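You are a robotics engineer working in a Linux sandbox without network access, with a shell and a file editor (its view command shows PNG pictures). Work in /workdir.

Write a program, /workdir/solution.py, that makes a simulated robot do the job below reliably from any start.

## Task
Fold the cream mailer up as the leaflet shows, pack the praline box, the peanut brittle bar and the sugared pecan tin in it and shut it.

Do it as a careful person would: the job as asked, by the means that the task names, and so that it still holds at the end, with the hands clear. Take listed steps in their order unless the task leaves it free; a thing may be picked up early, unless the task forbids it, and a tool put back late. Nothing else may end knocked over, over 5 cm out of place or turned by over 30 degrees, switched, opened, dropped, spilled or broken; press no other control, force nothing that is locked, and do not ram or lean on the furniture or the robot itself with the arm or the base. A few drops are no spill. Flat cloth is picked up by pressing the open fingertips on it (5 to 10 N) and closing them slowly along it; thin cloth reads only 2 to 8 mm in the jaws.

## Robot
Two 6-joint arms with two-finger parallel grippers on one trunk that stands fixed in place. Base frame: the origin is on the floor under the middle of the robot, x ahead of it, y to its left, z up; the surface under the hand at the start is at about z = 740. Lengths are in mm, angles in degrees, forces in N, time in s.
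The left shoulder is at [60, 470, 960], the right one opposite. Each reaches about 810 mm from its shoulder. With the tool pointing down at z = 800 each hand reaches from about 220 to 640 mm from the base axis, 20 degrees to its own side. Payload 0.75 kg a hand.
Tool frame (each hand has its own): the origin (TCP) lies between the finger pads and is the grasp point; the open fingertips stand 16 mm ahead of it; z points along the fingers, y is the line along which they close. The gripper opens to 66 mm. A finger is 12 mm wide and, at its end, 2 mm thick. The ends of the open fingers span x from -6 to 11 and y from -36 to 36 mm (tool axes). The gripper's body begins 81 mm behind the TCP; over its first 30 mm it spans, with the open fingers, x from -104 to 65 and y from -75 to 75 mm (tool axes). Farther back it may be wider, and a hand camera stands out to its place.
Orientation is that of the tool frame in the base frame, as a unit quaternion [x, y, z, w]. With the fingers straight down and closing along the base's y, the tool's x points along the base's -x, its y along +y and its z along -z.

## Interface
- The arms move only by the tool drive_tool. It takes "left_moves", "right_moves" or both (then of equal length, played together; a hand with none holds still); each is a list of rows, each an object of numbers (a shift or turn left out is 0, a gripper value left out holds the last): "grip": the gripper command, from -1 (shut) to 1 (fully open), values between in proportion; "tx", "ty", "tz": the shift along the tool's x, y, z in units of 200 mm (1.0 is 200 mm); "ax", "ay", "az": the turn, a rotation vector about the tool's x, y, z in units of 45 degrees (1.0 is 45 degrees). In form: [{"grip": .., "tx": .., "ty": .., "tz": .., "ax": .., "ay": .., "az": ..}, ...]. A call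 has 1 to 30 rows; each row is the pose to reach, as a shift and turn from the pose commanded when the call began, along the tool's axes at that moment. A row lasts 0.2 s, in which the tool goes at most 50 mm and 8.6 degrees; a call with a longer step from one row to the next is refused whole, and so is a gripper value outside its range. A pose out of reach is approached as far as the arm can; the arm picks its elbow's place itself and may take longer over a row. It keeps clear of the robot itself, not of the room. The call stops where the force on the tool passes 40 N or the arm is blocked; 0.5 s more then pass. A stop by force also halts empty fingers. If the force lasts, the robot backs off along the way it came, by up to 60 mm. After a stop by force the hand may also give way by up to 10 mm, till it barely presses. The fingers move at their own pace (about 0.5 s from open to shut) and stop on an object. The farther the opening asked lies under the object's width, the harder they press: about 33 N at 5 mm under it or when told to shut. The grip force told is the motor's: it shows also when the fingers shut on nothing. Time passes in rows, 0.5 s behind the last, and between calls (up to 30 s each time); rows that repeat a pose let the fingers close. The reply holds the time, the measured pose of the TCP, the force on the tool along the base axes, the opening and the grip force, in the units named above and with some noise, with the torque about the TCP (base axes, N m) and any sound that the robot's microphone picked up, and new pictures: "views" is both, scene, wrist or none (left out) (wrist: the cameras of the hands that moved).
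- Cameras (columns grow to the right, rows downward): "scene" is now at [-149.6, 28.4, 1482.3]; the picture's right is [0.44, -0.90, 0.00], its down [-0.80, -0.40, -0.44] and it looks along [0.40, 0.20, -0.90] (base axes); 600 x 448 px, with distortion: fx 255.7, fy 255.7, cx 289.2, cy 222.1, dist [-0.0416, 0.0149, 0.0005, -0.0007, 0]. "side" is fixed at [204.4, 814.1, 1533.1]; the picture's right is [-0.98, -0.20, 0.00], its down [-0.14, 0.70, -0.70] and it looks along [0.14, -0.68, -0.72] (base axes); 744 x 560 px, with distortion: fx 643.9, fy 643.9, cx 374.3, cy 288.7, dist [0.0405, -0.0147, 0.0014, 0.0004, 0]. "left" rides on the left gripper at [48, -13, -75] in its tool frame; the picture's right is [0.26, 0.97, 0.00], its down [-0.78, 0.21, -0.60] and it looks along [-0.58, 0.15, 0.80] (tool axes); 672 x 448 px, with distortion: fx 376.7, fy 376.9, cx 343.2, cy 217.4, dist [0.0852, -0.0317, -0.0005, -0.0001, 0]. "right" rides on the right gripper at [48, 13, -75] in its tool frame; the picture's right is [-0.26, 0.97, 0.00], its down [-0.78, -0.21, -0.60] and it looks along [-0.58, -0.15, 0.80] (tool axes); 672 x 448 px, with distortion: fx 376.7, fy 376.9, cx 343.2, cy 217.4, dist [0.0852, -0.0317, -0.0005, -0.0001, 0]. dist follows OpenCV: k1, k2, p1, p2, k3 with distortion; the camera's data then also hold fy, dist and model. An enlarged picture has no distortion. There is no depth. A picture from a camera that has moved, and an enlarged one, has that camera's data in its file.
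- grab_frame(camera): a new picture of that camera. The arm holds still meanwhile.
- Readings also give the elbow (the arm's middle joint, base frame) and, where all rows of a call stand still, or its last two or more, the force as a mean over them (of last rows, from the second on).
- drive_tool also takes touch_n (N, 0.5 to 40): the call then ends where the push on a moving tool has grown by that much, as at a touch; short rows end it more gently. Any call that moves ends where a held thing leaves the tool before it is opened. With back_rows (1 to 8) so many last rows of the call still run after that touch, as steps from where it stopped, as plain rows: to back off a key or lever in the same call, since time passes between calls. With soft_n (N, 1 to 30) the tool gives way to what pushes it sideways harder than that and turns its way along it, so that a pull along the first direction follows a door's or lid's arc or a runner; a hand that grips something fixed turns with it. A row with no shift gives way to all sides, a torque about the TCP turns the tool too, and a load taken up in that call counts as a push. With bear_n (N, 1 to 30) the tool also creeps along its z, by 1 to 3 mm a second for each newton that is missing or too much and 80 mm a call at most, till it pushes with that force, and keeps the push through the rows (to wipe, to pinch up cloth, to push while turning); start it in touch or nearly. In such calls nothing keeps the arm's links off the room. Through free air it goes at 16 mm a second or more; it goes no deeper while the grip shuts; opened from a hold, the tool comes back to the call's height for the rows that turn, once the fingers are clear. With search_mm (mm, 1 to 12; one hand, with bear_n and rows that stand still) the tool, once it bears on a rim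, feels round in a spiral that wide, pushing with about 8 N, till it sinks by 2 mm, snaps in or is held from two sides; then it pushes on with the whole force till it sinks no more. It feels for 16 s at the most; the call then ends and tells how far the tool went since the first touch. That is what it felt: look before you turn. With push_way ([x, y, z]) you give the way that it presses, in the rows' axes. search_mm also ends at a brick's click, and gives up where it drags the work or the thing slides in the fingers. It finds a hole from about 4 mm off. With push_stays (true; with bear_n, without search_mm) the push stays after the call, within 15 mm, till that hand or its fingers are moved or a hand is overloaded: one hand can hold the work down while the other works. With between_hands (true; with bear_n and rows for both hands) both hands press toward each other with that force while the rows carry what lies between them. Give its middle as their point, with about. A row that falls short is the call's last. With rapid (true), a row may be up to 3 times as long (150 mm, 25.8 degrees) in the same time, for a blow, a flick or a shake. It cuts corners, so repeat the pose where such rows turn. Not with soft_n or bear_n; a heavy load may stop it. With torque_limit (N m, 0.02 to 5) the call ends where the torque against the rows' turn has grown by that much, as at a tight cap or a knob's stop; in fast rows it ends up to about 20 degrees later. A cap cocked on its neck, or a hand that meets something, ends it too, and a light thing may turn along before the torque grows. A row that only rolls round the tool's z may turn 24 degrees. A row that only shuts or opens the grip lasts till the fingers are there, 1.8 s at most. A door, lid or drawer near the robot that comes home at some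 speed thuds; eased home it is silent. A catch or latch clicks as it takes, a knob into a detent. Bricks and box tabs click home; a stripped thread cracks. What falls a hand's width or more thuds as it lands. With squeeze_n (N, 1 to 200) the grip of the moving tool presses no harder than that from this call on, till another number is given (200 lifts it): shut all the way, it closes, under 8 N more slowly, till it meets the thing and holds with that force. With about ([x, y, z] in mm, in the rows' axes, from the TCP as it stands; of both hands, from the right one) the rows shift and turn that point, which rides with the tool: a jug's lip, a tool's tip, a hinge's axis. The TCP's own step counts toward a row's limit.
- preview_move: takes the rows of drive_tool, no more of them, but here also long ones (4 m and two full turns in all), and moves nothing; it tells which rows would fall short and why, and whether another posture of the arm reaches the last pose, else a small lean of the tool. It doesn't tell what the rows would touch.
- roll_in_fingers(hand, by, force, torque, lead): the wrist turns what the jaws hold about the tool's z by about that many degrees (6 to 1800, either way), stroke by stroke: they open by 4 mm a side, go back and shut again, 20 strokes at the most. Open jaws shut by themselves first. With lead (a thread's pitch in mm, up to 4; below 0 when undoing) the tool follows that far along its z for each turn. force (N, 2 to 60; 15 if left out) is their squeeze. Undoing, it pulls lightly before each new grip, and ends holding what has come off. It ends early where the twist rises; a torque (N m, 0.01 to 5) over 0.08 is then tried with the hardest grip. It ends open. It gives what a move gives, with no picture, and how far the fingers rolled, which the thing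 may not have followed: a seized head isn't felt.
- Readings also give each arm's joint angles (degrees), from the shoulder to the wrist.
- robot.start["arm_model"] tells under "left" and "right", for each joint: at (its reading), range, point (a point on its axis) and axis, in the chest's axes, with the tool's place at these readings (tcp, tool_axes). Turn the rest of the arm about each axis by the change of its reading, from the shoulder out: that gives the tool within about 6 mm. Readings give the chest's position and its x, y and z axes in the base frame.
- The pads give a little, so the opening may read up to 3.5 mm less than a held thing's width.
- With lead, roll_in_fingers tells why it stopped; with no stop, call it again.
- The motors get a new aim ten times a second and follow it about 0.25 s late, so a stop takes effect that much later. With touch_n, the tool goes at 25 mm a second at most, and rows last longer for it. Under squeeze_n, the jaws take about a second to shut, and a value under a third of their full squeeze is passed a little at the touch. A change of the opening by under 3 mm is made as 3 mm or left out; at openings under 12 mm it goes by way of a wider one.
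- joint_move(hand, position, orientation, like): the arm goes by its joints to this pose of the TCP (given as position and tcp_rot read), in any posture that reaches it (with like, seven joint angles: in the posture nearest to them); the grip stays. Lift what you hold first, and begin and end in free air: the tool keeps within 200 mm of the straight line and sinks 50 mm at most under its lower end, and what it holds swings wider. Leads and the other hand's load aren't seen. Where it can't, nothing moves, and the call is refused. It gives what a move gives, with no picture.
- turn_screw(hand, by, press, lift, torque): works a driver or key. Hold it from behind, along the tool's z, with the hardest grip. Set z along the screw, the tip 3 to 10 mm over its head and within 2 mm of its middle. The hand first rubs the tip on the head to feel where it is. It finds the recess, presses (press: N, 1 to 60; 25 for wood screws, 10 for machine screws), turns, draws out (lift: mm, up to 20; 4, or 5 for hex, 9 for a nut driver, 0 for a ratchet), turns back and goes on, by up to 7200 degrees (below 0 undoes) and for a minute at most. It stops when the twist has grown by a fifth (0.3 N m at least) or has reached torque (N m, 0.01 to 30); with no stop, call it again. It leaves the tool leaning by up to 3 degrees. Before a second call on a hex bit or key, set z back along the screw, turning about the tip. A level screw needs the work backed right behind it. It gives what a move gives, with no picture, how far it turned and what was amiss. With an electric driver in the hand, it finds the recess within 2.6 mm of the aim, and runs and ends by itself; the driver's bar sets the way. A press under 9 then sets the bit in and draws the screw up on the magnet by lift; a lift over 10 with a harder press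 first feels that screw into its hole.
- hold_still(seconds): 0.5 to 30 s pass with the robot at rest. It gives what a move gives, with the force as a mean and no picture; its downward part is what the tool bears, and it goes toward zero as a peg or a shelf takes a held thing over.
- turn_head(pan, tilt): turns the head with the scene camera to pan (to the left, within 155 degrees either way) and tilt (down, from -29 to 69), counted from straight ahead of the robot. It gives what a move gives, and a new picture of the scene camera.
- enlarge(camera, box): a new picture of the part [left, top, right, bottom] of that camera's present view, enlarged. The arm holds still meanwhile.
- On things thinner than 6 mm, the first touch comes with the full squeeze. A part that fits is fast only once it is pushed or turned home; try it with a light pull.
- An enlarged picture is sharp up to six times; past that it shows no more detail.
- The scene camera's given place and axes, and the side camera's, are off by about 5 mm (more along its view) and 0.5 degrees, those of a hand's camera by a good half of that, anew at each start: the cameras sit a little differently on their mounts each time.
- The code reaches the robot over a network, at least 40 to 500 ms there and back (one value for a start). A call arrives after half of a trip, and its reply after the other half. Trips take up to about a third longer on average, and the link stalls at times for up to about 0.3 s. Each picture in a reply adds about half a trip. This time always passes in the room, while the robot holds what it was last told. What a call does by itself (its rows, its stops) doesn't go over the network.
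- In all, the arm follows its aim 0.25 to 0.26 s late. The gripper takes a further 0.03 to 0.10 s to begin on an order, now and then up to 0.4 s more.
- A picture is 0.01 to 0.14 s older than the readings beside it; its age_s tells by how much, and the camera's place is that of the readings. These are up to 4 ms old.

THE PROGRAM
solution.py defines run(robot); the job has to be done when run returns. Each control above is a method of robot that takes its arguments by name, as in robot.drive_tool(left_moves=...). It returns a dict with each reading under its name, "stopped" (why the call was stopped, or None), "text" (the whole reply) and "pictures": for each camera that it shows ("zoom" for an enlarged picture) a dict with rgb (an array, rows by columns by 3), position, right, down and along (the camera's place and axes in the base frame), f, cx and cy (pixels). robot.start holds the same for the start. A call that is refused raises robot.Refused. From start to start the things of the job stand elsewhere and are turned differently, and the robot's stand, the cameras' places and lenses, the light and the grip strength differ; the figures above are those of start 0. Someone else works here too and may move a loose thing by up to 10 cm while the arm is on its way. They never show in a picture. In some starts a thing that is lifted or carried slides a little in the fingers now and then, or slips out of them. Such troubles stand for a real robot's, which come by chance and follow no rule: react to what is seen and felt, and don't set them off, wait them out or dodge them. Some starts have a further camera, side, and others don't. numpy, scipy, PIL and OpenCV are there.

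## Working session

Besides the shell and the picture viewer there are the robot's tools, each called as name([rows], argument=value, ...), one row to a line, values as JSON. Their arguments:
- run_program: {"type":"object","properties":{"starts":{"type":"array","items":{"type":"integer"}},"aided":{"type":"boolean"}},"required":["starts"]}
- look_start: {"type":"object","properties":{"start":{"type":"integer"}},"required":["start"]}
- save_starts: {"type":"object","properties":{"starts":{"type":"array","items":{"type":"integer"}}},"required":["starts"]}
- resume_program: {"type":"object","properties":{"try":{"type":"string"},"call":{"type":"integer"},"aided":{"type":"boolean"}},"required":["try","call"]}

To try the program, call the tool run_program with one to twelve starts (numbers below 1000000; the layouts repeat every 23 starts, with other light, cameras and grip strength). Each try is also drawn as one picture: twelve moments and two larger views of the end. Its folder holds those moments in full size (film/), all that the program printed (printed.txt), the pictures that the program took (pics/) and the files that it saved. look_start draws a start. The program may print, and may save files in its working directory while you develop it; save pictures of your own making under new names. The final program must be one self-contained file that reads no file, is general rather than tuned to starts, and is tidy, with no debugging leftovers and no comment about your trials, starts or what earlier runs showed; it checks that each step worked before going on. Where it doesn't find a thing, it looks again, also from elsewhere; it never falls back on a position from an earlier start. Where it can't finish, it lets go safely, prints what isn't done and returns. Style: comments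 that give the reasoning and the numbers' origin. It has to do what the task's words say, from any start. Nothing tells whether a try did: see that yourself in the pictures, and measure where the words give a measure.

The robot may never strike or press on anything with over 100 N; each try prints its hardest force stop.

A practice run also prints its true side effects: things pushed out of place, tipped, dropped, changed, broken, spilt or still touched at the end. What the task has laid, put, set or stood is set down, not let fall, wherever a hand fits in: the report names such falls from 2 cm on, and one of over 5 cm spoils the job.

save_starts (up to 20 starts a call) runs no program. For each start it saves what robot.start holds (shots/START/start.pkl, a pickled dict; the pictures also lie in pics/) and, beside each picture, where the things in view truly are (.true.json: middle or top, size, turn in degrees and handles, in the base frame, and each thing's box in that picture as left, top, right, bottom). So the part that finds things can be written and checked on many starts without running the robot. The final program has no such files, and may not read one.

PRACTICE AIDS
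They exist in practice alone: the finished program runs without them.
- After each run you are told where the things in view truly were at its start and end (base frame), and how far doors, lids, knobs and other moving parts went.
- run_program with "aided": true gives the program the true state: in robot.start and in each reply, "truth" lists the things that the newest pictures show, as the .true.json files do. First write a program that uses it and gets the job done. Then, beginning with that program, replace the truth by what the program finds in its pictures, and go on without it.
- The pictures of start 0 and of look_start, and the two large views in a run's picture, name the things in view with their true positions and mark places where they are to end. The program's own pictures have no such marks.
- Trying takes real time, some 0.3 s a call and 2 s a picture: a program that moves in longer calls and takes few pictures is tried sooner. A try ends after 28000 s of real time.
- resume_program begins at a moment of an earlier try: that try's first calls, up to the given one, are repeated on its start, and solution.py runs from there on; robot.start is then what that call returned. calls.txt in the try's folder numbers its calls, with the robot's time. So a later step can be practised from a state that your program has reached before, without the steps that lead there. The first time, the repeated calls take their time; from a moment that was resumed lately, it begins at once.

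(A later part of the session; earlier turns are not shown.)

```bash
cd /workdir && cat src/g_shut.py src/h_run.py
```

```text
class Shutter(Folder):
    """Packs the open box and shuts it."""

    checked = None      # the mailer as it was last seen from two sides, with the hands off

    def lean_back(self):
        """The gripper is wider than the box is deep, so back wall and lid have to lean out of its way."""
        self.hold("left", "top")
        R = self.box.R @ axes(leaning(1, 30, -25), Y, -X)

        def tip(a, off=0):
            return Way(self.box.folded({"back": a}).on("tuck", 10, 232, CARD + 4 + off), R, 0, step=14)

        self.enter("right", tip(90, 10), 200)
        self.move("right", *[tip(a) for a in (80, 70, 60)], Way(), Way(), tip(80, 10))
        self.leave("right")
        self.look({"back": 64})

    def seat(self):
        """Where the next item's foot belongs: in the middle, as the wings and the tuck flap hang along the walls.

        The fingers' backs need more room, the deeper they go; the leaning back wall gives it.
        """
        return np.array([0, 7 if self.packed else 12, CARD + ITEM_HEIGHT * len(self.packed)])

    def inside(self, name):
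        """Looks where the item lies in the box, on those packed before; None if it does not."""
        view = self.look()
        # The front wall hides a part of the floor.
        view.dark |= view.covered(block((-93, 93), (-44, -41), (0, 60)) @ self.box.R.T + self.box.origin)
        centre, _, seen = find_item(view, name, self.box.origin - 130, self.box.origin + 130, TABLE + self.seat()[2], 0.5)
        place = self.box.local(centre)
        return place if seen and abs(place[0]) < 75 and abs(place[1]) < 50 else None

    def pack(self, name):
        self.release()
        place = self.inside(name)
        if place is None:
            self.put_in(name)
            place = self.inside(name)
        for _ in range(3):
            if place is None:
                raise Trouble(f"the {name} is not in the box")
            # Farther off it would be in the way of a wing or of the tuck flap.
            if abs(place[0]) < 14 and place[1] > self.seat()[1] - 9:
                self.packed.append(name)
                return
            self.shove(place)
            place = self.inside(name)

    def put_in(self, name):
        self.take(name)
        hand, s, (_, y, foot) = self.carried.hand, SIDE[self.carried.hand], self.seat()
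        p, held = self.arm[hand].aim
        R = self.box.R @ reaching(-s * X, np.degrees(np.arccos(-held[2, 2])))

        def at(x, z):
            return self.box.at(x, y, z) - R @ self.carried.offset

        beside = at(s * 210, 30)
        # On the way there the wrist must roll the way round that keeps off its stop.
        rolls = [bearing(q - shoulder(hand)) + wrap(bearing(-A[:, 0]) - bearing(q - shoulder(hand))) for q, A in ((p, held), (beside, R))]
        self.move(hand, Way((p + beside) / 2, rot_z((rolls[1] - rolls[0]) / 2) @ held), Way(beside, R))
        self.look()
        self.check_load()
        if self.load_slid():
            # The pads hold only its upper 12 mm, so it gets a new grip before it goes over the wall.
            if not self.grip(hand, name, self.set_on_table()):
                raise Trouble(f"the {name} could not be gripped again")
        R = self.box.R @ reaching(-s * X, np.degrees(np.arccos(-held[2, 2])))
        self.move(hand, Way(at(s * 175, 82), R), Way(at(0, 82)))
        self.set_down(at(0, foot))
        self.move(hand, self.way([0, y, 80], step=12), self.way([0, 0, 100]))
        self.leave(hand)

    def shove(self, place):
        """Slides an item that lies off its seat there, with a fingertip on it."""
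        hand = "right" if place[0] > 0 else "left"
        self.hold(OTHER[hand], "top")
        R, shift = axes(leaning(SIDE[hand], 12, 0), Y, -SIDE[hand] * X), self.box.R @ (self.seat() - place)
        # The shut fingers are a wedge, which has to clear the walls. An item that fell may lie aslant.
        self.enter(hand, self.way([*np.clip(place[:2], (-55, -16), (55, 20)), WALL_TOP + 6], R, 0))
        self.feel_down(hand, depths=[4] * 15)
        p = self.where(hand)[0]
        self.move(hand, Way(p, push=-4 * Z), Way(p + shift, push=2 * unit(shift) - 4 * Z, step=5))
        self.leave(hand)
        self.release()

    def crease_tuck(self):
        """Twists the flap in a pinch, and so brings the back wall upright.

        Its spring against the front wall is all that holds the lid shut, so it is bent to 100 only.
        """
        self.hold("left", "top")
        rest, bent = self.box.angles["back"], self.box.angles["tuck"]

        def grip(a, back, off=0, width=None):
            A, t = self.box.folded({"back": back, "tuck": a}).frames()["tuck"]
            z = -sin(80) * X - cos(80) * Y
            return Way(A @ (np.array([42, 218, CARD / 2]) - off * z) + t, A @ axes(z, Z, Y), width, step=14)

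        self.enter("right", grip(bent, rest, 60, 50), 170)
        self.move("right", grip(bent, rest), Way(width=0), Way(), Way())
        self.check_pinch("right", "tuck flap")
        self.move("right", *[grip(a, np.interp(a - bent, (0, 40), (rest, 92))) for a in (10, 20, 30, 45, 60, 75, 90, 100) if a > bent])
        self.pause(3)
        self.move("right", *[grip(a, 90) for a in (90, 78, 66)], Way(width=30), Way(), grip(60, 90, 60))
        self.leave("right", 160)
        self.look({"back": 89, "tuck": 56})
        if self.box.angles["back"] > 80:
            self.locked["back"] = 90     # its ears are now caught in the side walls

    def crease_wing(self, hand):
        """By a twist, as a push hard enough to break the crease would turn the box round."""
        s, name = SIDE[hand], hand + " wing"
        self.hold(OTHER[hand], "top")
        # From a flatter slant than 59 the wrist would pass its straight posture; from a steeper one the fingers meet the tuck flap.
        rest, z = self.box.angles[name], -s * cos(59) * X - sin(59) * Y

        def grip(a, off=0, width=None):
            A, t = self.box.folded({name: a}).frames()[name]
            return Way(A @ (np.array([s * 105, 148, CARD / 2]) - off * z) + t, A @ axes(z, Z, -Y), width, step=14)

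        self.enter(hand, grip(rest, 50, 40), 160)
        self.move(hand, grip(rest), Way(width=0), Way(), Way())
        self.check_pinch(hand, "wing")
        self.move(hand, *[grip(a) for a in (10, 20, 30, 45, 58) if a > rest], Way())
        self.move(hand, grip(45), grip(34), Way(width=24), Way(), grip(30, 50))
        self.leave(hand, 150)
        self.look({name: 28})

    def fold_wing(self, hand):
        """Pinches the wing nearly flat on the lid. From 162 it springs back to just past square, and clears the side wall."""
        s, name = SIDE[hand], hand + " wing"
        self.hold(OTHER[hand], "top")

        def tip(a, off=0, out=0, force=0):
            """One finger on the wing's outside; the other closes in on the lid's back."""
            frames = self.box.folded({name: a}).frames()
            (A, t), (L, lid) = frames[name], frames["lid"]
            p = A @ [s * (122 + out), 154, -off - np.interp(a, (0, 25, 90, 180), (7, 2, 1.5, 0))] + t
            width = 66 if a <= 90 else min(66, (p - lid) @ L[:, 2] + np.interp(a, (90, 130, 175), (22, 4, 0)))
            push = force * (A[:, 2] - 0.6 * (a < 50) * s * A[:, 0] - 0.5 * (a < 130) * L[:, 1])
            return Way(p - width / 2 * L[:, 2], L @ axes(-s * cos(15) * X - sin(15) * Y, Z, -Y), width, push, step=8)

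        rest = self.box.angles[name]
        farthest = 162 if rest < 80 else 170
        self.enter(hand, tip(rest - 10, 8, 45), 150)
        self.move(hand, tip(rest - 10, 4), *[tip(a, force=np.interp(a, (40, 90, 130, 150), (1, 2.5, 3, 0)))
                                             for a in (rest, *range(45, 136, 15), 148, farthest) if a >= rest])
        self.pause(6)
        self.move(hand, *[tip(a) for a in (145, 130, 115, 100, 92)], tip(85, 30))
        self.leave(hand, 130)
        self.look({name: 0.59 * farthest})

    def crease_lid(self):
        self.hold("right", "top")
        R = self.box.R @ axes(leaning(-1, 35, 0), Y, -X)

        def tip(a, off=0, force=0):
            A, t = self.box.folded({"lid": a}).frames()["lid"]
            p = A @ [20, 174, -off - np.interp(a, (0, 24, 48), (14, 8, 1))] + t
            return Way(p, R, 0, force * (A[:, 2] - 0.5 * (a < 40) * A[:, 1]), step=8)

        self.enter("left", tip(0, 12), 215)
        self.move("left", tip(0), *[tip(a, force=np.interp(a, (16, 32), (5, 2))) for a in range(8, 65, 8)])
        self.pause(3)
        self.move("left", *[tip(a) for a in (52, 40, 30)])
        self.leave("left", 180)
        self.look({"lid": 33})

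    def tuck_in(self):
        """One finger on the lid and one on the tuck flap bend the flap under and steer it behind the wall."""
        self.hold("right", "top")
        along = self.box.R[:, 0]

        def facing(y):
            down = np.cross(y, along)
            return axes(cos(16) * down + sin(16) * along, y, -along), down

        def span(lid, tuck, up=0, off=0, on_lid=0, on_tuck=0):
            frames = self.box.folded({"lid": lid, "tuck": tuck}).frames()
            (L, l), (T, t) = frames["lid"], frames["tuck"]
            a, b = L @ [0, 165, -off] + l, T @ [0, 227, 0] + t
            R, down = facing(unit(a - b))
            return Way((a + b) / 2 - (up + 1.4) * down, R, np.linalg.norm(a - b), on_lid * L[:, 2] + on_tuck * T[:, 2], step=5)

        def push(lid, width=66, up=0, force=4):
            """The rear finger alone; the front one opens away from the wall."""
            L, l = self.box.folded({"lid": lid}).frames()["lid"]
            y = self.box.R @ rot(np.interp(lid, (62, 80), (24, 0)) * X) @ Y
            R, down = facing(y)
            return Way(L @ [0, 165, 0] + l - width / 2 * y - (up + 1.4) * down, R, width, force * L[:, 2], step=5)

        lid, tuck = self.box.angles["lid"], self.box.angles["tuck"]
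        if lid > 56 and self.box.local(self.box.on("tuck", 0, 247, 0))[1] > -46:
            self.enter("left", push(lid - 4, up=15, force=0), 140)       # the flap is in already
        else:
            # A lid that has been down before rests lower. Up to 50 the flap still swings clear of the wall.
            low = np.clip(lid + 2, 42, 50)
            first = max(lid + 2, 38)
            self.enter("left", span(first, tuck, 25, 3), 0)
            self.move("left", span(first, tuck, 8, 3))
            # The flap stops on the wings at 115; its edge then passes 10 mm behind the front wall.
            for stage in ([span(first + 2, tuck, 0, 3, 0, 1), span(first + 3, max(tuck, 68), 0, 3, 0, 3), span(low, 80, 0, 3, 0, 4)],
                          [span(low, 92, 0, 3, 0, 5), span(low, 104, 0, 2, 0, 6), span(low + 1, 116, 0, 0, 1, 7)],
                          [span(51, 116, 0, 0, 2.5, 7), span(56, 116, 0, 0, 3, 7), span(62, 115, 0, 0, 3, 7)]):
                self.move("left", *stage, Way(push=stage[-1].push))
            self.move("left", push(62, 46), push(62, 56), push(64))
        for a in (72, 82, 93):
            self.move("left", push(a - 5), push(a))
            if self.where("left")[0][2] - self.arm["left"].aim[0][2] > 9:
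                break       # something is in the lid's way, and is not to be forced
        else:
            self.pause(10)
        self.move("left", push(a - 7, force=0), push(a - 7, up=40, force=0))
        self.leave("left", 130)
        self.check_lid()

    def check_lid(self):
        """To the scene camera a half-raised lid is edge-on and its flap looks like a shut lid, so a hand looks too."""
        self.release()
        R, (facing, place) = self.box.R @ axes(leaning(-1, 20, 0), Y, -X), self.mount["left"]
        self.jump("left", self.box.at(0, 0, 85) - R @ (330 * facing[:, 2] + place), R)
        self.move("left", Way(width=66), Way(), Way())
        side_view = self.hand_view("left")
        self.park("left")
        self.look({"lid": 90, "tuck": 90}, side_view)
        self.checked = self.box


# ------------------------------------------------------------------ the job

class Job(Shutter):

    def begin(self):
        for hand in HANDS:
            self.park(hand)
        self.face_table()
        self.look_flat()
        for hand in HANDS:
            self.learn_mount(hand)
        self.calibrate()

    def stages(self):
        """Lists of steps in the leaflet's order: what to do, how, and how to tell that it is done."""

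        def past(name, angle):
            return lambda: self.box.angles[name] > angle

        def side(hand, angle):
            return lambda: self.roll_of(hand) > angle

        def laid():
            return self.goal is not None and (self.near(self.goal, 3) or max(self.box.angles.values()) > 12)

        yield [("find the mailer", self.begin, (), lambda: self.scene_error.any())]
        yield [("lay the blank straight", self.place, (), laid),
               ("crease the back wall", self.crease_back, (), past("back", 25)),
               ("crease the front wall", self.bring_down, (), past("front", 25)),
               ("fold the front wall up", self.fold_front, (), past("front", 70)),
               ("fold the back wall up", self.fold_back, (), past("back", 65))]
        yield [(f"fold the {hand} {wall} ear in", self.fold_ear, (hand, wall), past(f"{hand} {wall} ear", 65))
               for hand in HANDS for wall in ("back", "front")]
        for hand in HANDS[::-1]:
            yield [(f"crease the {hand} side", self.crease_side, (hand,), side(hand, 7)),
                   (f"raise the {hand} side", self.raise_side, (hand,), side(hand, 38)),
                   (f"lock the {hand} side", self.roll_side, (hand,), lambda: hand + " inner" in self.locked)]
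        for name in ITEMS:
            yield [("lean the lid back", self.lean_back, (), lambda: self.box.angles["back"] < 68),
                   (f"pack the {name}", self.pack, (name,), lambda: name in self.packed)]
        yield [("fold the tuck flap", self.crease_tuck, (), lambda: self.box.angles["tuck"] > 40 and "back" in self.locked)]
        for hand in HANDS[::-1]:
            yield [(f"crease the {hand} wing", self.crease_wing, (hand,), past(hand + " wing", 15)),
                   (f"fold the {hand} wing", self.fold_wing, (hand,), past(hand + " wing", 90))]
        yield [("crease the lid", self.crease_lid, (), past("lid", 20)),
               ("shut the lid", self.tuck_in, (), past("lid", 85)),
               ("check the lid", self.check_lid, (), lambda: self.checked is self.box)]

    def complete(self, steps):
        """Goes on with the first of the steps that is not done, so one that comes undone is repeated."""
        tries = dict.fromkeys((step[0] for step in steps), 0)
        while left := [step for step in steps if not step[3]()]:
            what, action, arguments, _ = left[0]
            tries[what] += 1
            if tries[what] > 5:
                raise Trouble(f"could not {what}")
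            self.attempt(what, action, arguments)

    def attempt(self, what, action, arguments):
        """After a trouble the hands are cleared, and the mailer is measured anew."""
        try:
            action(*arguments)
        except (Trouble, ValueError, cv2.error) as trouble:      # the latter two from a picture that shows nothing useful
            print(f"Trying to {what}: {trouble}")
            self.retreat()
            if self.goal is not None:
                with suppress(Trouble):
                    self.look({name: self.box.angles[name] for name in self.broken if name not in self.locked})

    def retreat(self):
        """Sets down what is carried, lets go and parks both hands, the holder last."""
        if self.carried:
            with suppress(Trouble):
                self.put_down()
        self.carried = None
        for hand in sorted(HANDS, key=lambda hand: hand == self.holder[0]):
            if not self.parked(hand):
                with suppress(Trouble):
                    self.move(hand, Way(self.where(hand)[0], width=min(self.reading[hand + "_width"] + 12, 66)), Way(), Way(), squeeze_n=200)
                    self.leave(hand, 110, 40)
            # Where that way is barred, straight up and then by the joints.
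            if not self.parked(hand):
                with suppress(Trouble):
                    self.move(hand, Way(self.where(hand)[0] + 90 * Z, loose=True))
                with suppress(Trouble):
                    self.park(hand)
        self.holder = (None, None)

    def work(self):
        try:
            for steps in self.stages():
                self.complete(steps)
            print("The mailer is folded, packed and shut.")
        except Exception as trouble:        # whatever it is, the hands let go safely
            self.retreat()
            print(f"Not done: {trouble}, nor what comes after it. Packed: {', '.join(self.packed) or 'nothing'}.")


def run(robot):
    Job(robot).work()
```

```bash
cd /workdir && for d in runs/075_start1*; do echo $d; grep -n "SEE" $d/log.txt | tail -n 1 | cut -c1-200; grep "tuck_in" $d/log.txt | grep -o " [KD]=[0-9]*" | tr -d '\n'; echo; done; ls runs/075_start120
```

```text
runs/075_start112
342:  #892 SEE q0.99 [369.3   6.7] -88.6 D93 K85 ERR [-1.8  0.6] -0.1 lW-5 (2s)
 K=76 D=44 K=114 D=46 K=117 D=60 K=109 K=105 D=68 K=98 D=81 K=88 D=92
runs/075_start113
255:  #682 SEE q0.93 [370.4  -0.1] -89.7 D94 K73 ERR [-1.6 -1.1] 0.1 K-15 rW-5 (2s)
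 K=80 D=44 K=114 D=47 D=60 K=109 D=56 K=105 D=68 K=98 D=80 D=91 K=88
runs/075_start114
257:  #694 SEE q0.92 [373.4  -6.3] -90.9 D94 K73 ERR [-1.2  0.2] 0.0 K-15 (2s)
 K=81 D=43 K=114 D=47 D=61 K=109 D=54 K=105 D=68 K=98 D=80 D=92 K=88
runs/075_start115
295:  #808 SEE q0.99 [366.6  -3.4] -91.4 D94 K88 ERR [-0.8  0.5] -0.0  (2s)
 K=81 D=45 K=114 D=47 D=63 K=108 D=59 K=105 D=68 K=98 D=81 D=92 K=88
runs/075_start116
274:  #725 SEE q0.99 [369.4   2.3] -87.8 D93 K89 ERR [-1.  -1.1] 0.2  (2s)
 K=80 D=44 K=113 D=48 K=117 D=60 K=108 D=58 K=105 D=68 K=98 D=81 D=92 K=88
runs/075_start117
276:  #745 SEE q0.93 [374.8   0.8] -89.4 D93 K75 ERR [-1.5 -0.1] -0.3 K-13 (2s)
 K=81 D=44 K=117 D=47 K=121 D=60 K=109 D=56 K=105 D=70 K=97 D=82 D=92 K=88
runs/075_start118
262:  #694 SEE q0.93 [374.3   0.7] -90.0 D93 K74 ERR [-1.2  0.5] 0.0 K-15 (2s)
 K=78 D=44 K=112 D=49 D=61 K=108 D=58 K=104 D=70 K=97 D=82 K=88 D=92
runs/075_start119
244:  #638 SEE q0.99 [369.6   1.8] -89.2 D93 K85 ERR [-1.1  0.2] -0.0 rW+6 (2s)
 K=80 D=43 K=116 D=46 D=62 K=109 D=57 K=105 D=68 K=99 D=79 D=91 K=88
runs/075_start120
324:  #839 SEE q0.94 [367.9  -3. ] -90.3 D94 K79 rW111 ERR [-1.1  0.3] 0.2 K-9 rW+16 (2s)
 K=81 D=43 K=120 D=46 K=122 D=58 K=93 D=50 D=41 K=67 K=86 D=41 K=119 D=45 K=122 D=59 K=109 K=105 D=69 K=98 D=80 D=92 K=88
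runs/075_start121
287:  #775 SEE q0.94 [367.9   4.8] -90.1 D93 K80 ERR [-1.1  0.2] 0.1 K-8 (2s)
 K=80 D=43 K=118 D=47 D=60 K=109 D=54 K=105 D=68 K=99 D=79 D=91 K=89
runs/075_start122
269:  #735 SEE q0.99 [375.3  -0.1] -89.1 D93 K86 ERR [-1.6 -0.8] -0.0 lW-5 (2s)
 K=79 D=45 K=110 D=50 D=64 K=108 D=59 K=104 D=70 K=97 D=82 K=88 D=92
runs/075_start123
275:  #748 SEE q0.95 [373.4   3.5] -87.3 D93 K81 ERR [-1.3 -0.2] -0.1 K-7 (2s)
 K=77 D=45 K=112 D=49 K=116 D=62 K=109 D=56 K=105 D=69 K=98 D=80 K=88 D=92
calls.txt
film
film.png
hand.pkl
log.txt
looks.pkl
pics
printed.txt
solution.py
states.pkl
```

```bash
cd /workdir && cat src/z_dev.py && cat src/f_fold.py
```

```text
# ================= dev layer
import pickle,os,sys,time,glob,traceback
DRY=os.environ.get('DRY')
np.set_printoptions(precision=1,suppress=True,linewidth=200)
LOG=open('log.txt','w'); LOOKS_F=open('looks.pkl','wb'); HAND_F=open('hand.pkl','wb')
def log(*a): print(*a,file=LOG,flush=True)
def myname(n): return n[13:].replace('lid wing','wing').replace('wall top','top').replace(' wall','').replace(' flap','')
def short(n): return ''.join(w[0] for w in n.replace('wing','W').replace('top','T').replace('tuck','K').replace('lid','D').split())
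KNOWN={}
def pivot(n):
    P=PANELS[n]; y={'front ear':-76.1,'back ear':76.4,'wing':147.9}.get(n.split(' ',1)[-1],P[1][1]); return P[1][0],y,1.5
def true_mailer(T,known=KNOWN):
    ms=[t for t in T if t['name']=='cream mailer']; parts={myname(t['name']):t for t in T if 'now' in t}
    known.update({n:t['now'] for n,t in parts.items()})
    if not ms: return None
    m=ms[0]; hid=[]
    for n in parts:
        k=PANELS[n][0]
        while k!='floor':
            if k not in parts and k not in hid: hid.append(k)
            k=PANELS[k][0]
    mk=lambda x:Mailer(x[:3],rot_z(x[3])@rot([x[4],x[5],0]),{**known,**dict(zip(hid,x[6:]))})
    def res(x):
        b=mk(x); F=b.frames(); o=[b.at(0,0,1.5)-m['centre'],[wrap(x[3]-m['yaw']),np.hypot(x[4],x[5])-m['tilt']],[.003*(v-known.get(k,0)) for k,v in zip(hid,x[6:])]]
        for n,t in parts.items(): o+=[F[n][0]@pivot(n)+F[n][1]-t['pivot'],60*(F[n][0]@PANELS[n][2]-t['axis'])]
        return np.concatenate(o)
    x=least_squares(res,[*m['centre'],m['yaw'],-m['tilt']-.01,0.01,*[known.get(k,0) for k in hid]],loss='soft_l1').x
    if m['tilt']<.6 and abs(x[2]-740)<1.5: x[2]=740; x[4:6]=0
    x[6:]=wrap(x[6:]-60)+60; known.update(zip(hid,x[6:]))
    return mk(x)
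def floor_down(b):
    R=rot_z(b.yaw); return Mailer(np.r_[(b.at(0,44,1.5)-R@[0,44,1.5])[:2],740],R,b.angles,np.degrees(np.arcsin(-b.R[2,1]))>10)
class Count:
    def __init__(s,robot): s._r=robot; s.n=0; s.start=robot.start; s.Refused=robot.Refused; s.last={}; s.pos={}
    def __getattr__(s,name):
        def f(**k):
            s.n+=1; r=getattr(s._r,name)(**k)
            if name=='preview_move': return r
            o=[]
            for l in r['text'].split('\n'):
                if any(w in l for w in ('sound','heard','click','thud')): o.append(l)
            if r.get('stopped'): o.append('STOP '+r['stopped'][:60])
            for t in r.get('truth',[]):
                if 'now' in t:
                    n=short(myname(t['name'])); KNOWN[myname(t['name'])]=t['now']
                    if abs(t['now']-s.last.get(n,0))>2: s.last[n]=t['now']; o.append(f"{n}={t['now']:.0f}")
                elif t['name'] in ITEMS or t['name']=='cream mailer':
                    v=np.r_[t['centre'],t['yaw'],t['tilt']]; n=t['name'].split()[-1]
                    if abs(v-s.pos.get(n,0)).max()>1: s.pos[n]=v; o.append(f"{n}{np.round(v-[0,0,740,0,0]).astype(int)}".replace('  ',' '))
            s.note+=' '+' '.join(o) if o else ''
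            return r
        return f
class Dev(Job):
    TRUE=False; STOP=None; states={}
    def call(s,name,**k):
        r=Job.call(s,name,**k)
        if s.robot.note and name not in('drive_tool','preview_move'): log(f'  #{s.robot.n} {name[:5]}',s.robot.note); s.robot.note=''
        return r
    def move_both(s,ways,**k):
        try: Job.move_both(s,ways,**k)
        finally:
            o=[]
            for h in ways:
                p,R=s.where(h); b=s.box or Mailer([0,0,0],np.eye(3)); f=lambda v:','.join(f'{x:.0f}' for x in v)
                o.append(f"{h[0].upper()} {f(b.local(p))} e{f((p-s.arm[h].aim[0])@b.R)} w{s.reading[h+'_width']:.0f}")
            fr=sys._getframe(1); fr=fr.f_back if fr.f_code.co_name=='move' else fr
            if s.robot.note or fr.f_code.co_name not in('enter','leave','lift_off') or max(abs(s.where(h)[0]-s.arm[h].aim[0]).max() for h in ways)>3: log(f'  #{s.robot.n} {fr.f_code.co_name}',*o,'|'+s.robot.note)
            s.robot.note=''
    def enlarged(s,*a):
        s.view=Job.enlarged(s,*a); return s.view
    def look(s,expected=None,second=None):
        prior=s.box; t0=time.process_time(); expected=expected or {}
        try: return Job.look(s,expected,second)
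        finally:
            T=s.reading.get('truth'); b=true_mailer(T) if T else None; b=b and Mailer(s.G[0]@b.origin+s.G[1],s.G[0]@b.R,b.angles); pic=s.reading['pictures']['zoom']
            rec=dict(n=s.robot.n,step=s.step,pic={**pic,'rgb':cv2.imencode('.png',pic['rgb'])[1]},camera=s.view.camera,prior=prior.__dict__,seen=s.box.__dict__,locked=dict(s.locked),expected=expected,holder=s.holder,packed=list(s.packed),leaflet=s.leaflet,
                hands={h:(*s.where(h),s.reading[h+'_width']) for h in HANDS},true=b and (b.origin,b.R,b.angles),truth=T)
            pickle.dump(rec,LOOKS_F); LOOKS_F.flush(); f,n=evidence(s.view,s.box)
            o=f'  #{s.robot.n} SEE q{f/max(n,1):.2f} {s.box.origin[:2]} {s.box.yaw:.1f} '+'tipped '*int(s.box.tipped)+' '.join(f'{short(n)}{v:.0f}' for n,v in s.box.angles.items() if n in expected and len(expected)<5 or abs(v-prior.angles[n])>3)
            if b:
                c=floor_down(b); o+=f' ERR {(s.box.origin-c.origin)[:2]} {wrap(s.box.yaw-c.yaw):.1f} '+' '.join(f'{short(n)}{v-c.angles[n]:+.0f}' for n,v in s.box.angles.items() if abs(v-c.angles[n])>4 and n not in s.locked)
                if s.TRUE: s.box=c
            log(o,f'({time.process_time()-t0:.0f}s)')
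    def calibrate(s):
        Job.calibrate(s); T=s.reading.get('truth'); b=true_mailer(T) if T else None
        if b: G=s.box.R@b.R.T; s.G=(G,s.box.origin-G@b.origin)
        log('CAL',s.arm['left'].zero,s.arm['right'].zero,s.scene_error,b and ((s.box.origin-b.origin)[:2],round(wrap(s.box.yaw-b.yaw),1)))
    def complete(s,steps):
        s.stage+=1
        if s.stage>=s.first: Job.complete(s,steps)
    def attempt(s,what,step,arguments):
        s.step=what; log(f"== #{s.robot.n} t{s.reading['t']:.0f} {what}")
        st={'goal':s.goal and s.goal.__dict__}|{k:v for k,v in s.__dict__.items() if k not in('robot','reading','arm','box','scene','view','hv','first','count','goal','checked')}
        s.states[s.robot.n]=pickle.dumps((st,{h:a.__dict__ for h,a in s.arm.items()},s.box and s.box.__dict__,getattr(s,'scene',None) and {k:v for k,v in s.scene.__dict__.items() if k not in('rgb','light','dark','tones','clear')},KNOWN,{k:v for k,v in s.reading.items() if k not in('pictures','arm_model')}))
        pickle.dump(s.states,open('states.pkl','wb'))
        if what==s.STOP: raise KeyboardInterrupt
        s.count[what]=s.count.get(what,0)+1
        if s.count[what]>1: print('again:',what,f'#{s.robot.n}')
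        if s.count[what]>s.TRIES: raise KeyboardInterrupt
        def logged(*a):
            try: step(*a)
            except Trouble as t: log('TROUBLE',t); raise
            except Exception: log('TROUBLE',traceback.format_exc()); raise
        Job.attempt(s,what,logged,arguments)
    def item_true(s,name):
        t=[t for t in s.reading.get('truth',[]) if t['name']==name]
        return s.G[0]@t[0]['centre']+s.G[1]-8*Z if t else np.full(3,np.nan)
    def hand_view(s,hand,picture=None):
        v=Job.hand_view(s,hand,picture); s.hv=v
        if s.table is not None: pickle.dump(dict(n=s.robot.n,step=s.step,hand=hand,rgb=cv2.imencode('.jpg',s.reading['pictures'][hand]['rgb'])[1],pic={k:x for k,x in s.reading['pictures'][hand].items() if k!='rgb'},camera=v.camera,where=s.where(hand),by=sys._getframe(1).f_code.co_name),HAND_F); HAND_F.flush()
        return v
    def pull(s,hand,name,centre,yaw):
        log(f'  #{s.robot.n} PULL',hand,name,centre,yaw,'true',s.item_true(name))
        pickle.dump((hand,name,centre,yaw,s.table,s.leaflet,s.items,s.box.__dict__,s.arm[hand].zero),open(f'pull{s.robot.n}.pkl','wb'))
        Job.pull(s,hand,name,centre,yaw)
    def grip(s,hand,name,centre):
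        ok=Job.grip(s,hand,name,centre); c=s.carried
        p,R=s.where(hand); log(f'  #{s.robot.n} GRIP',ok,c and (c.offset,'true off',s.item_true(name)-p-R@c.offset)); return ok
    def load_slid(s):
        r=Job.load_slid(s); c=s.carried; p,R=s.where(c.hand)
        log(f'  #{s.robot.n} SLID',r,'true off',s.item_true(c.name)-p-R@c.offset); return r
    def inside(s,name):
        r=Job.inside(s,name)
        if r is not None: log(f'  #{s.robot.n} INSIDE',r,'true',s.box.local(s.item_true(name)))
        return r
    G=(np.eye(3),np.zeros(3)); stage=-1; first=0; TRIES=4; count={}
def run(robot):
    g=Dev(Count(robot)); g.robot.note=''; t0=time.time()
    if RESUME:
        cands=[(r,n,pickle.loads(pickle.load(open(f'/workdir/runs/{r}/states.pkl','rb'))[n])) for r,n in (RESUME if isinstance(RESUME,list) else [RESUME])]
        cands=[c for c in cands if os.path.basename(os.getcwd()).split('start')[1].split('_')[0]==c[0].split('start')[1].split('_')[0]] or cands
        r_,n_,(st,arms,box,scene,kn,rd)=min(cands,key=lambda c:abs(c[2][5]['t']-robot.start.get('t',c[2][5]['t']))); log('RESUMED',r_,n_)
        g.__dict__.update(st); g.goal=g.goal and Mailer(**g.goal); g.box=box and Mailer(**box); KNOWN.update(kn); g.robot.n=n_; g.first=g.stage; g.stage=-1; g.reading={**rd,**robot.start}
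        g.scene=View.__new__(View); g.scene.__dict__.update(scene)
        for h in HANDS: g.arm[h].__dict__.update(arms[h])
    try: g.work()
    except KeyboardInterrupt: print('stopped at',g.step)
    except Exception: print(traceback.format_exc()[-700:])
    finally:
        log(f"END t{g.reading['t']:.0f} real {time.time()-t0:.0f}")


WALL_TOP = 66.0     # height of the folded box's walls


def rolled(hand, a):
    """A side flap's three creases when its inner wall has turned by `a` from flat.

    The outer wall stops square against the ears; of the two creases above it the nearer yields first.
    """
    roll = max(a - 90, 0)
    return {hand + " outer": min(a, 90), hand + " top": np.interp(roll, (0, 90, 120, 180), (0, 80, 100, 90)),
            hand + " inner": np.interp(roll, (0, 90, 120, 180), (0, 10, 20, 90))}


class Holder(Placer):
    """One hand holds the light mailer down while the other folds it."""

    holder = (None, None)       # the hand, and what it holds

    def enter(self, hand, way, height=110):
        """Takes up the posture beside the mailer, comes in at `height` and goes down to `way`."""
        x, y, z = self.box.local(way.p)
        z = max(z, height)
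        self.jump(hand, self.box.at(SIDE[hand] * 230, y, max(z + 20, 130)), way.R, self.arm[hand].joints(way.p, way.R))
        self.move(hand, Way(self.box.at(x, y, z), way.R, way.width, step=38, loose=True), way)

    def leave(self, hand, height=110, along=0):
        """Draws the hand back along its fingers, then up and out to its own side."""
        p, R = self.where(hand)
        back = p + 2 * Z - along * R[:, 2]
        up = np.r_[back[:2], max(back[2], TABLE + height)]
        out = [up[0], -SIDE[hand] * max(-SIDE[hand] * up[1], 230 - SIDE[hand] * self.box.origin[1]), max(up[2], TABLE + 110)]
        self.move(hand, Way(p + 2 * Z), Way(back), Way(up, step=38), Way(out, step=38, loose=True))
        self.park(hand)

    def release(self):
        (hand, what), self.holder = self.holder, (None, None)
        if what == "wall":
            self.move(hand, Way(self.where(hand)[0]), Way(width=30), Way(), Way())
            self.leave(hand, 100, 45)
        elif what:
            self.leave(hand, 120 if what == "top" else 40)

    def hold(self, hand, what):
        if self.holder == (hand, what):
            return
        self.release()
        self.look()
        if what == "floor" and self.box.tipped:
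            return self.bring_down()
        if what == "top" and "tuck" not in self.broken and not self.near(HOME, 3.5):
            self.hold(hand, "wall")
            self.release()
        before, self.holder = self.box, (hand, what)
        {"back": self.hold_back, "floor": self.hold_floor, "wall": self.hold_wall, "top": self.hold_top}[what](hand)
        self.look({"front": 89} if what == "wall" else None)
        if np.linalg.norm(self.box.origin - before.origin) > 25:
            raise Trouble("the mailer has moved")
        if what == "wall" and self.box.angles["back"] > 25 and not self.near(HOME, 1.5):
            self.slide_home(hand)

    def slide_home(self, hand):
        """By the pinched front wall. With the lid raised, the leaflet is no longer in the way."""
        p, R = self.where(hand)
        end = HOME.at(*self.box.local(p))
        self.move(hand, Way(p, push=-Z), Way(end, HOME.R @ self.box.R.T @ R, push=-Z, step=8), Way(push=-14 * Z))
        self.box = Mailer(HOME.origin, HOME.R, self.box.angles)
        self.look()

    def bring_down(self):
        """Lowers the raised floor by the front wall, held upright; the table thus breaks that wall's crease."""
        self.hold("left", "wall")
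        self.hold_floor("right")
        self.release()
        self.holder = ("right", "floor")
        self.look({"front": max(self.box.angles["front"] * 0.55, 45)})

    def hold_back(self, hand):
        """On the back wall as it lies flat. The crease next to the holder is the one that breaks."""
        s = SIDE[hand]
        self.enter(hand, self.way([s * 42, 69, CARD + 8], axes(leaning(s, 31, 18), rot_z(s * 12) @ X, -Y), 0), 50)
        self.press(hand, 24)

    def hold_floor(self, hand):
        """Near the back crease, out of the way of the front wall as that is bent over."""
        s = SIDE[hand]
        self.enter(hand, self.way([s * 20, 23, CARD + 8], axes(leaning(s, 28, 9), X, Y), 0), 130)
        self.press(hand, 24)

    def hold_wall(self, hand):
        """Pinches the front wall, sets it upright and bears down on it. This leaves the floor free."""
        s, tilt = SIDE[hand], self.box.tilt
        rest = tilt + self.box.angles["front"]
        # To face a wall that leans far out, the wrist has roll enough only with its camera outward.
        upright = axes(leaning(s, 20, 0), Y, -s * X) if rest > 66 else axes(leaning(s, 12, 0), Y, s * X)

        def grip(a, tilt, r=36, width=None, force=0):
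            """The wall at `a` to the table. Flatter than 60 the hand would come near the robot's stand."""
            R = rot((90 - max(a, 60)) * X) @ upright
            hinge = np.array([s * (32 + 0.36 * r), 44 - 88 * cos(tilt), CARD / 2 + 88 * sin(tilt)])
            return self.way(hinge + r * (sin(a) * Z - cos(a) * Y), R, width, -force * Z, step=8)

        self.enter(hand, grip(rest, tilt, 75, 40), 90 + tilt)
        self.move(hand, grip(rest, tilt), Way(width=0), Way(), Way())
        self.check_pinch(hand, "front wall")
        # A tuck flap that touches the leaflet would keep the lid from rising, so it is drawn away.
        self.box = self.box.moved(-10 * self.box.tipped * self.box.R[:, 1], 0).folded({"front": 89})
        self.move(hand, *[grip(rest + u * (89 - rest), (1 - u) * tilt, force=4 * u) for u in np.linspace(0.2, 1, 5)])
        self.move(hand, Way(self.where(hand)[0], push=-14 * Z))

    def hold_top(self, hand):
        """Two tips on a locked side wall's outer ridge, which takes a firm push and is clear of the lid."""
        s = SIDE[hand]
        self.enter(hand, self.way([s * 92, -15, WALL_TOP + 8], axes(leaning(s, 25, 0), Y, -s * X), 44), 100)
        self.feel_down(hand)
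        self.move(hand, Way(self.where(hand)[0], push=-26 * Z - 2 * s * self.box.R[:, 0]))

    def check_pinch(self, hand, what):
        if self.reading[hand + "_width"] > 12:
            raise Trouble(f"the {hand} hand did not get the {what} by its faces")


class Folder(Holder):
    """Folds the blank up into an open box.

    A crease is stiff till it is first broken and soft after. It then springs back to about 0.6
    of the farthest angle that it was held at, so each wall is bent over to its stop near 141.
    """

    def scoop(self, hand, hinge, inward, length, camera, angle):
        """Lifts a flat panel by friction at its edge, to `angle` about the crease through `hinge`.

        Gives the function for the finger's further way: tip(angle, radius).
        """

        def tip(a, r, **more):
            R = axes(sin(lean) * inward - cos(lean) * Z, inward, camera)
            return self.finger_way(hinge + r * (sin(a) * Z - cos(a) * inward), R, 66, inward, **more)

        def lift(*angles):
            # Along the panel enough push for friction; across it what breaks the crease, 0.28 N m.
            fading = ((20, 60), (6.5, 2)) if abs(inward[1]) > 0.5 else ((8, 25), (6.5, 3.5))
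            for a in angles:
                chord, across = cos(a) * inward - sin(a) * Z, sin(a) * inward + cos(a) * Z
                push = np.interp(a, *fading) * chord + min(a / 15, 1, 22 / a) * 280 / length * across
                yield tip(a, length, step=1.2 + a / 6, push=push)

        # Leaning by over 20 degrees the finger rides over the edge, by under 10 it slips off.
        for lean in (15, 14, 13, 12, 11):
            start = tip(0, length + 6)
            if self.stand_gap(start.p, start.R) > 13:
                break
        self.enter(hand, Way(start.p + 9 * Z, start.R, 66), 50)
        if depth_in(self.table, self.box.at(*(hinge - (length + 6) * inward))) > 2:
            self.feel_down(hand)
            self.arm[hand].shift[2] -= np.clip(self.where(hand)[0][2] - start.p[2], -2, 2)
        nudge = np.degrees(7 / length)
        for again in (False, True):
            self.move(hand, tip(0, length + 4, push=-2 * Z, step=3), tip(0, length, push=-2 * Z, step=2),
                      Way(push=self.box.R @ (7.5 * inward - 3 * Z)))
            if not again:
                # The crease's friction keeps a first small lift, so the second try gets under the edge.
                self.move(hand, *lift(nudge / 4, nudge / 2, nudge))
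                self.move(hand, tip(nudge / 4, length, push=3 * inward, step=2), tip(nudge / 4, length + 5, step=3))
        self.move(hand, *lift(*[a for a in (1, 2, 4, 6, 9, 12, 16, 20, 25, 30, 35, 40, 50, 60, 70, 80) if a <= angle]))
        return tip

    def crease_back(self):
        """Floor and front wall are lifted as one, which breaks the back crease."""
        self.hold("right", "back")
        tip = self.scoop("left", np.array([-15, 44, 0]), Y, 150.3, -X, 80)
        self.pause(10)
        self.move("left", *[tip(a, 150.3, step=14) for a in (70, 60, 50, 44)], tip(40, 170))
        self.release()
        self.leave("left", 150)
        self.look({"back": 40})

    def fold_front(self):
        self.hold("right", "floor")
        hinge, rest = np.array([-24, -44, CARD / 2]), self.box.angles["front"]

        def tip(a, off=0, force=1.0):
            """A finger 14 mm behind the wall's edge; it leans aside as it nears the holder."""
            lean = np.interp(a, (50, 70, 110), (15, 25, 15))
            R = axes(leaning(-1, np.interp(a, (60, 110), (6, 20)), -lean), Y, -X)
            along, across = sin(a) * Z - cos(a) * Y, sin(a) * Y + cos(a) * Z
            slant = max(90 - lean - a, 0)
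            p = hinge + 62.3 * along - CARD / 2 * across - 14 * (cos(slant) * along + sin(slant) * across) - off * Y
            push = force * np.clip(a - rest, 0, a / 2) / 10 * (across - np.interp(a, (90, 125), (0.7, 0)) * along)
            return self.finger_way(p, R, np.interp(a, (90, 120), (66, 40)), Y, step=7, push=push)

        self.enter("left", tip(rest, 8), 90)
        self.move("left", tip(rest, 1), *[tip(a) for a in (*range(40, 131, 10), 137, 142) if a > rest + 3])
        self.pause(10)
        self.move("left", *[tip(a, force=(a - 85) / 56) for a in (130, 115, 100, 85)], tip(70, force=0))
        self.leave("left")
        self.look({"front": 85})

    def fold_back(self):
        """The lid, pinched from the side, is the lever; the table takes the push."""
        if self.box.angles["back"] < 60:
            self.hold("right", "floor")
        rest, flat = self.box.angles["back"], Mailer([0, 0, 0], np.eye(3))

        def grip(a, off=0, width=None, force=0.0, facing=0):
            p = flat.folded({"back": a}).on("lid", -62 - off, 171, CARD / 2)
            R = rot(max(a, facing) * X) @ axes(sin(65) * X - cos(65) * Y, Z, Y)
            return self.way(p, R, width, -force * np.interp(a, (50, 90, 143), (1, 3, 5)) * Z, step=12)

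        # While the lid is low the hand keeps steeper than it, to stay off the table.
        self.enter("left", grip(rest + 4, 88, 66, facing=68))
        self.move("left", grip(rest + 3, 0, 66, facing=68), grip(max(rest, 44), 0, 50, facing=58),
                  grip(max(rest, 49), 0, 25), Way(width=0), Way(), Way(), Way())
        self.check_pinch("left", "lid")
        self.release()
        self.move("left", *[grip(a, force=1) for a in (*range(60, 131, 10), 137, 143) if a > rest])
        self.pause(10)
        self.move("left", *[grip(a, force=(a - 85) / 56) for a in (130, 115, 100, 85)])
        self.move("left", Way(width=50), Way(), Way(), grip(85, 95))
        self.leave("left")
        self.look({"back": 82})

    def fold_ear(self, hand, wall):
        s, name, end = SIDE[hand], f"{hand} {wall} ear", 1 if wall == "back" else -1
        self.hold(OTHER[hand], "wall")

        def tip(a, force=3, off=0, out=0):
            """The shut fingers, low on the ear's outside, so that the wall takes little of the push."""
            swing = np.interp(a, (0, 150), (10, -15))
            R = self.box.R @ axes([-s * sin(51) * cos(swing), -end * sin(51) * sin(swing), -cos(51)], X, -Y)
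            A, t = self.box.folded({name: a, wall: np.interp(a, (0, 90), (self.box.angles[wall], 90))}).frames()[name]
            across, deep = A[:, 2], self.box.R[:, 1]
            off += 5.5 * abs(across @ R[:, 0]) + 2 * abs(across @ R[:, 1])      # half the tip's size
            # Past square, a push toward the wall would bend that outward for good.
            push = force * (across - np.interp(a, (80, 120), (0, 1)) * (across @ deep) * deep)
            # Farther out the gripper's low end has to pass over the sweets.
            return Way(A @ [s * (119.8 + out), end * (66 + out / 4), 0] + t - off * across, R, 0, push, step=7)

        rest = self.box.angles[name]
        self.enter(hand, tip(rest, 0, 10, 45), 90)
        self.move(hand, tip(rest, 0, 8), *[tip(a) for a in (*range(0, 136, 15), 145) if a >= rest - 3])
        self.pause(5)
        self.move(hand, *[tip(a, 0) for a in (130, 110, 90, 70)], self.way([s * 165, 0, 36]))
        self.leave(hand, 40)
        self.look({name: 84})

    def crease_side(self, hand):
        s = SIDE[hand]
        self.hold(OTHER[hand], "wall")
        tip = self.scoop(hand, np.array([s * 93.3, -22, 0]), -s * X, 129, Y, 40)
        self.move(hand, *[tip(a, 129, step=12) for a in (30, 20, 14)], tip(12, 142))
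        self.leave(hand)
        self.look(rolled(hand, 14))

    def roll_of(self, hand):
        return sum(self.box.angles[name] for name in rolled(hand, 0))

    def side_axes(self, hand, lean, back):
        """Leaning, the wrist runs out of roll, so the hand is turned a little as well. Also gives the way inward."""
        s = SIDE[hand]
        R = self.box.R @ axes(leaning(s, lean, back), rot_z(-s * 0.6 * lean) @ X, Y)
        return R, R[:, 1] * np.sign(R[:, 1] @ self.box.R @ (-s * X))

    def side_way(self, hand, a, leading, off=0, force=1):
        """A finger 15 mm behind the side flap's free edge: the one nearer the middle if `leading`."""
        s = SIDE[hand]
        R, inward = self.side_axes(hand, np.interp(a, (100, 180), (20, 0)), np.interp(a, (40, 100), (0, -8)))
        A, t = self.box.folded(rolled(hand, a)).frames()[hand + " inner"]
        face = unit(R[:, 2] - 0.42 * leading * inward)      # a finger's back slopes by 0.42
        down = face if face @ A[:, 2] < 0 and a < 120 else -s * A[:, 0]
        p = A @ [s * 222, -18, 0] + t + 15 * down - (off + 2 * leading * (a < 180)) * inward
        # At the end the other finger stays on the outer wall.
        width = 66 if a < 195 else 97 - s * self.box.local(p)[0]
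        push = (np.interp(a, (10, 90, 100, 130, 180, 270), (0.5, 1.2, 3, 2, 2.5, 4)) * A[:, 2]
                - s * np.interp(a, (45, 70, 150, 180, 200), (2.5, 0, 0, -1.5, 0)) * A[:, 0])
        return Way(p + (-1 if leading else 1) * width / 2 * inward, R, width, force * push, step=8)

    def curled_way(self, hand, a, off=0):
        """The same for a flap that has been rolled and has sprung out, and is too limp to be dragged.

        One finger keeps the inner wall just above the ears; the other, lower by the hand's lean, raises the outer.
        """
        s, (rest, _, inner) = SIDE[hand], map(self.box.angles.get, rolled(hand, 0))
        R, inward = self.side_axes(hand, np.interp(a, (195, 240), (29, 0)), -8)
        outer = max(rest, np.interp(a, (166, 170, 178, 195), (50, 60, 72, 90)) * (a > 166))
        inner = max(inner, rolled(hand, a)[hand + " inner"])
        box = self.box.folded(dict(zip(rolled(hand, 0), (outer, a - outer - inner, inner))))
        p = box.on(hand + " inner", s * 210, -21, -off)
        gap = (p - box.on(hand + " outer", s * 156, -18, 0)) @ inward
        width = min(gap + np.interp(a, (164, 166), (20, 1)), 66)
        return Way(p - width / 2 * inward, R, width, step=5)

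    def raise_side(self, hand):
        """With the trailing finger, as the leading one does not get under so low a flap."""
        self.hold(OTHER[hand], "wall")
        rest = self.box.angles[hand + " outer"]
        self.enter(hand, self.side_way(hand, rest, False, 14, 0), 60)
        self.move(hand, self.side_way(hand, rest, False, 1, 0),
                  *[self.side_way(hand, a, False) for a in (rest, 16, 20, 25, *range(30, 111, 10)) if a >= rest])
        self.pause(5)
        self.move(hand, *[self.side_way(hand, a, False, 0, 0) for a in (90, 75, 60, 45)], self.side_way(hand, 40, False, 8, 0))
        self.leave(hand, 135)
        self.look(rolled(hand, 50))

    def roll_side(self, hand):
        """Rolls the flap over the ears and locks its tab in the floor's slot, which is heard as a click."""
        self.hold(OTHER[hand], "wall")
        rest, clicks, stood = self.roll_of(hand), self.clicks, self.side_stands(hand)
        last = [self.side_way(hand, a, True) for a in range(240, 271, 10)]
        if stood:
            ways = [self.way([SIDE[hand] * 88, -18, z], self.box.R.T @ last[-1].R, 36) for z in (80, 30)]
        elif rest < 100:
            angles = (rest, 45, 52, *range(60, 121, 10), 135, 150, 165, *range(180, 231, 10))
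            ways = [self.side_way(hand, rest, True, off, 0) for off in (14, 1)]
            ways += [self.side_way(hand, a, True) for a in angles if a >= rest] + last
        else:
            rest = min(rest, 164)
            angles = (*range(114, 165, 10), 166, 166, 168, *range(170, 231, 4))
            ways = [self.curled_way(hand, rest, off) for off in (16, 3)]
            ways += [self.curled_way(hand, a) for a in angles if a >= rest] + last
        self.enter(hand, ways[0], 135)
        self.move(hand, *ways[1:])
        self.wipe_down(hand, clicks)
        self.leave(hand)
        self.release()
        self.look(rolled(hand, 270))
        if self.side_stands(hand):
            self.press_level(hand, clicks)
        # Without a click the tab may merely be jammed on the floor, so such a wall is worked once more.
        if self.side_stands(hand) and (self.clicks > clicks or stood):
            self.locked.update({"front": 89, hand + " front ear": 90, hand + " back ear": 90,
                                hand + " outer": 90, hand + " top": 88, hand + " inner": 92})

    def side_stands(self, hand):
        return self.roll_of(hand) > 245 and self.box.angles[hand + " outer"] > 82

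    def wipe_down(self, hand, clicks):
        """Pinches the double wall, which sets the tab over its slot, and pushes down in an ever lighter pinch.

        The outer finger then begins to slide, while the inner one takes its wall along.
        """
        out = SIDE[hand] * self.box.R[:, 0]
        self.move(hand, Way(self.where(hand)[0], width=0, push=3 * out), *[Way(push=3 * out)] * 3)
        p = self.where(hand)[0]
        for squeeze, force in ((14, 30), (9, 32), (6, 36), (7, 46), (4, 46), (2.5, 46)):
            self.move(hand, *[Way(p, push=2 * out - force * Z)] * 5, squeeze_n=squeeze)
            # Once both fingers slide, more push would only tip the box.
            if self.clicks > clicks or self.where(hand)[0][2] < p[2] - 5.5:
                break
        self.move(hand, Way(self.where(hand)[0]))
        self.move(hand, Way(width=30), Way(), Way(), squeeze_n=200)

    def press_level(self, hand, clicks):
        """The tab clicks 1 mm short of home. With their long side across the double wall, the tips press its top level."""
        s = SIDE[hand]
        self.enter(hand, self.way([s * 89.5, -20, WALL_TOP + 9], axes(-Z, Y, -s * X), 0), 100)
        self.press(hand, 30)
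        if self.clicks == clicks:
            self.lift_off(8, hand)
            self.move(hand, self.way([s * 87.5, -20, WALL_TOP + 9]))
            self.press(hand, 38)
        self.leave(hand)
        self.look()
```

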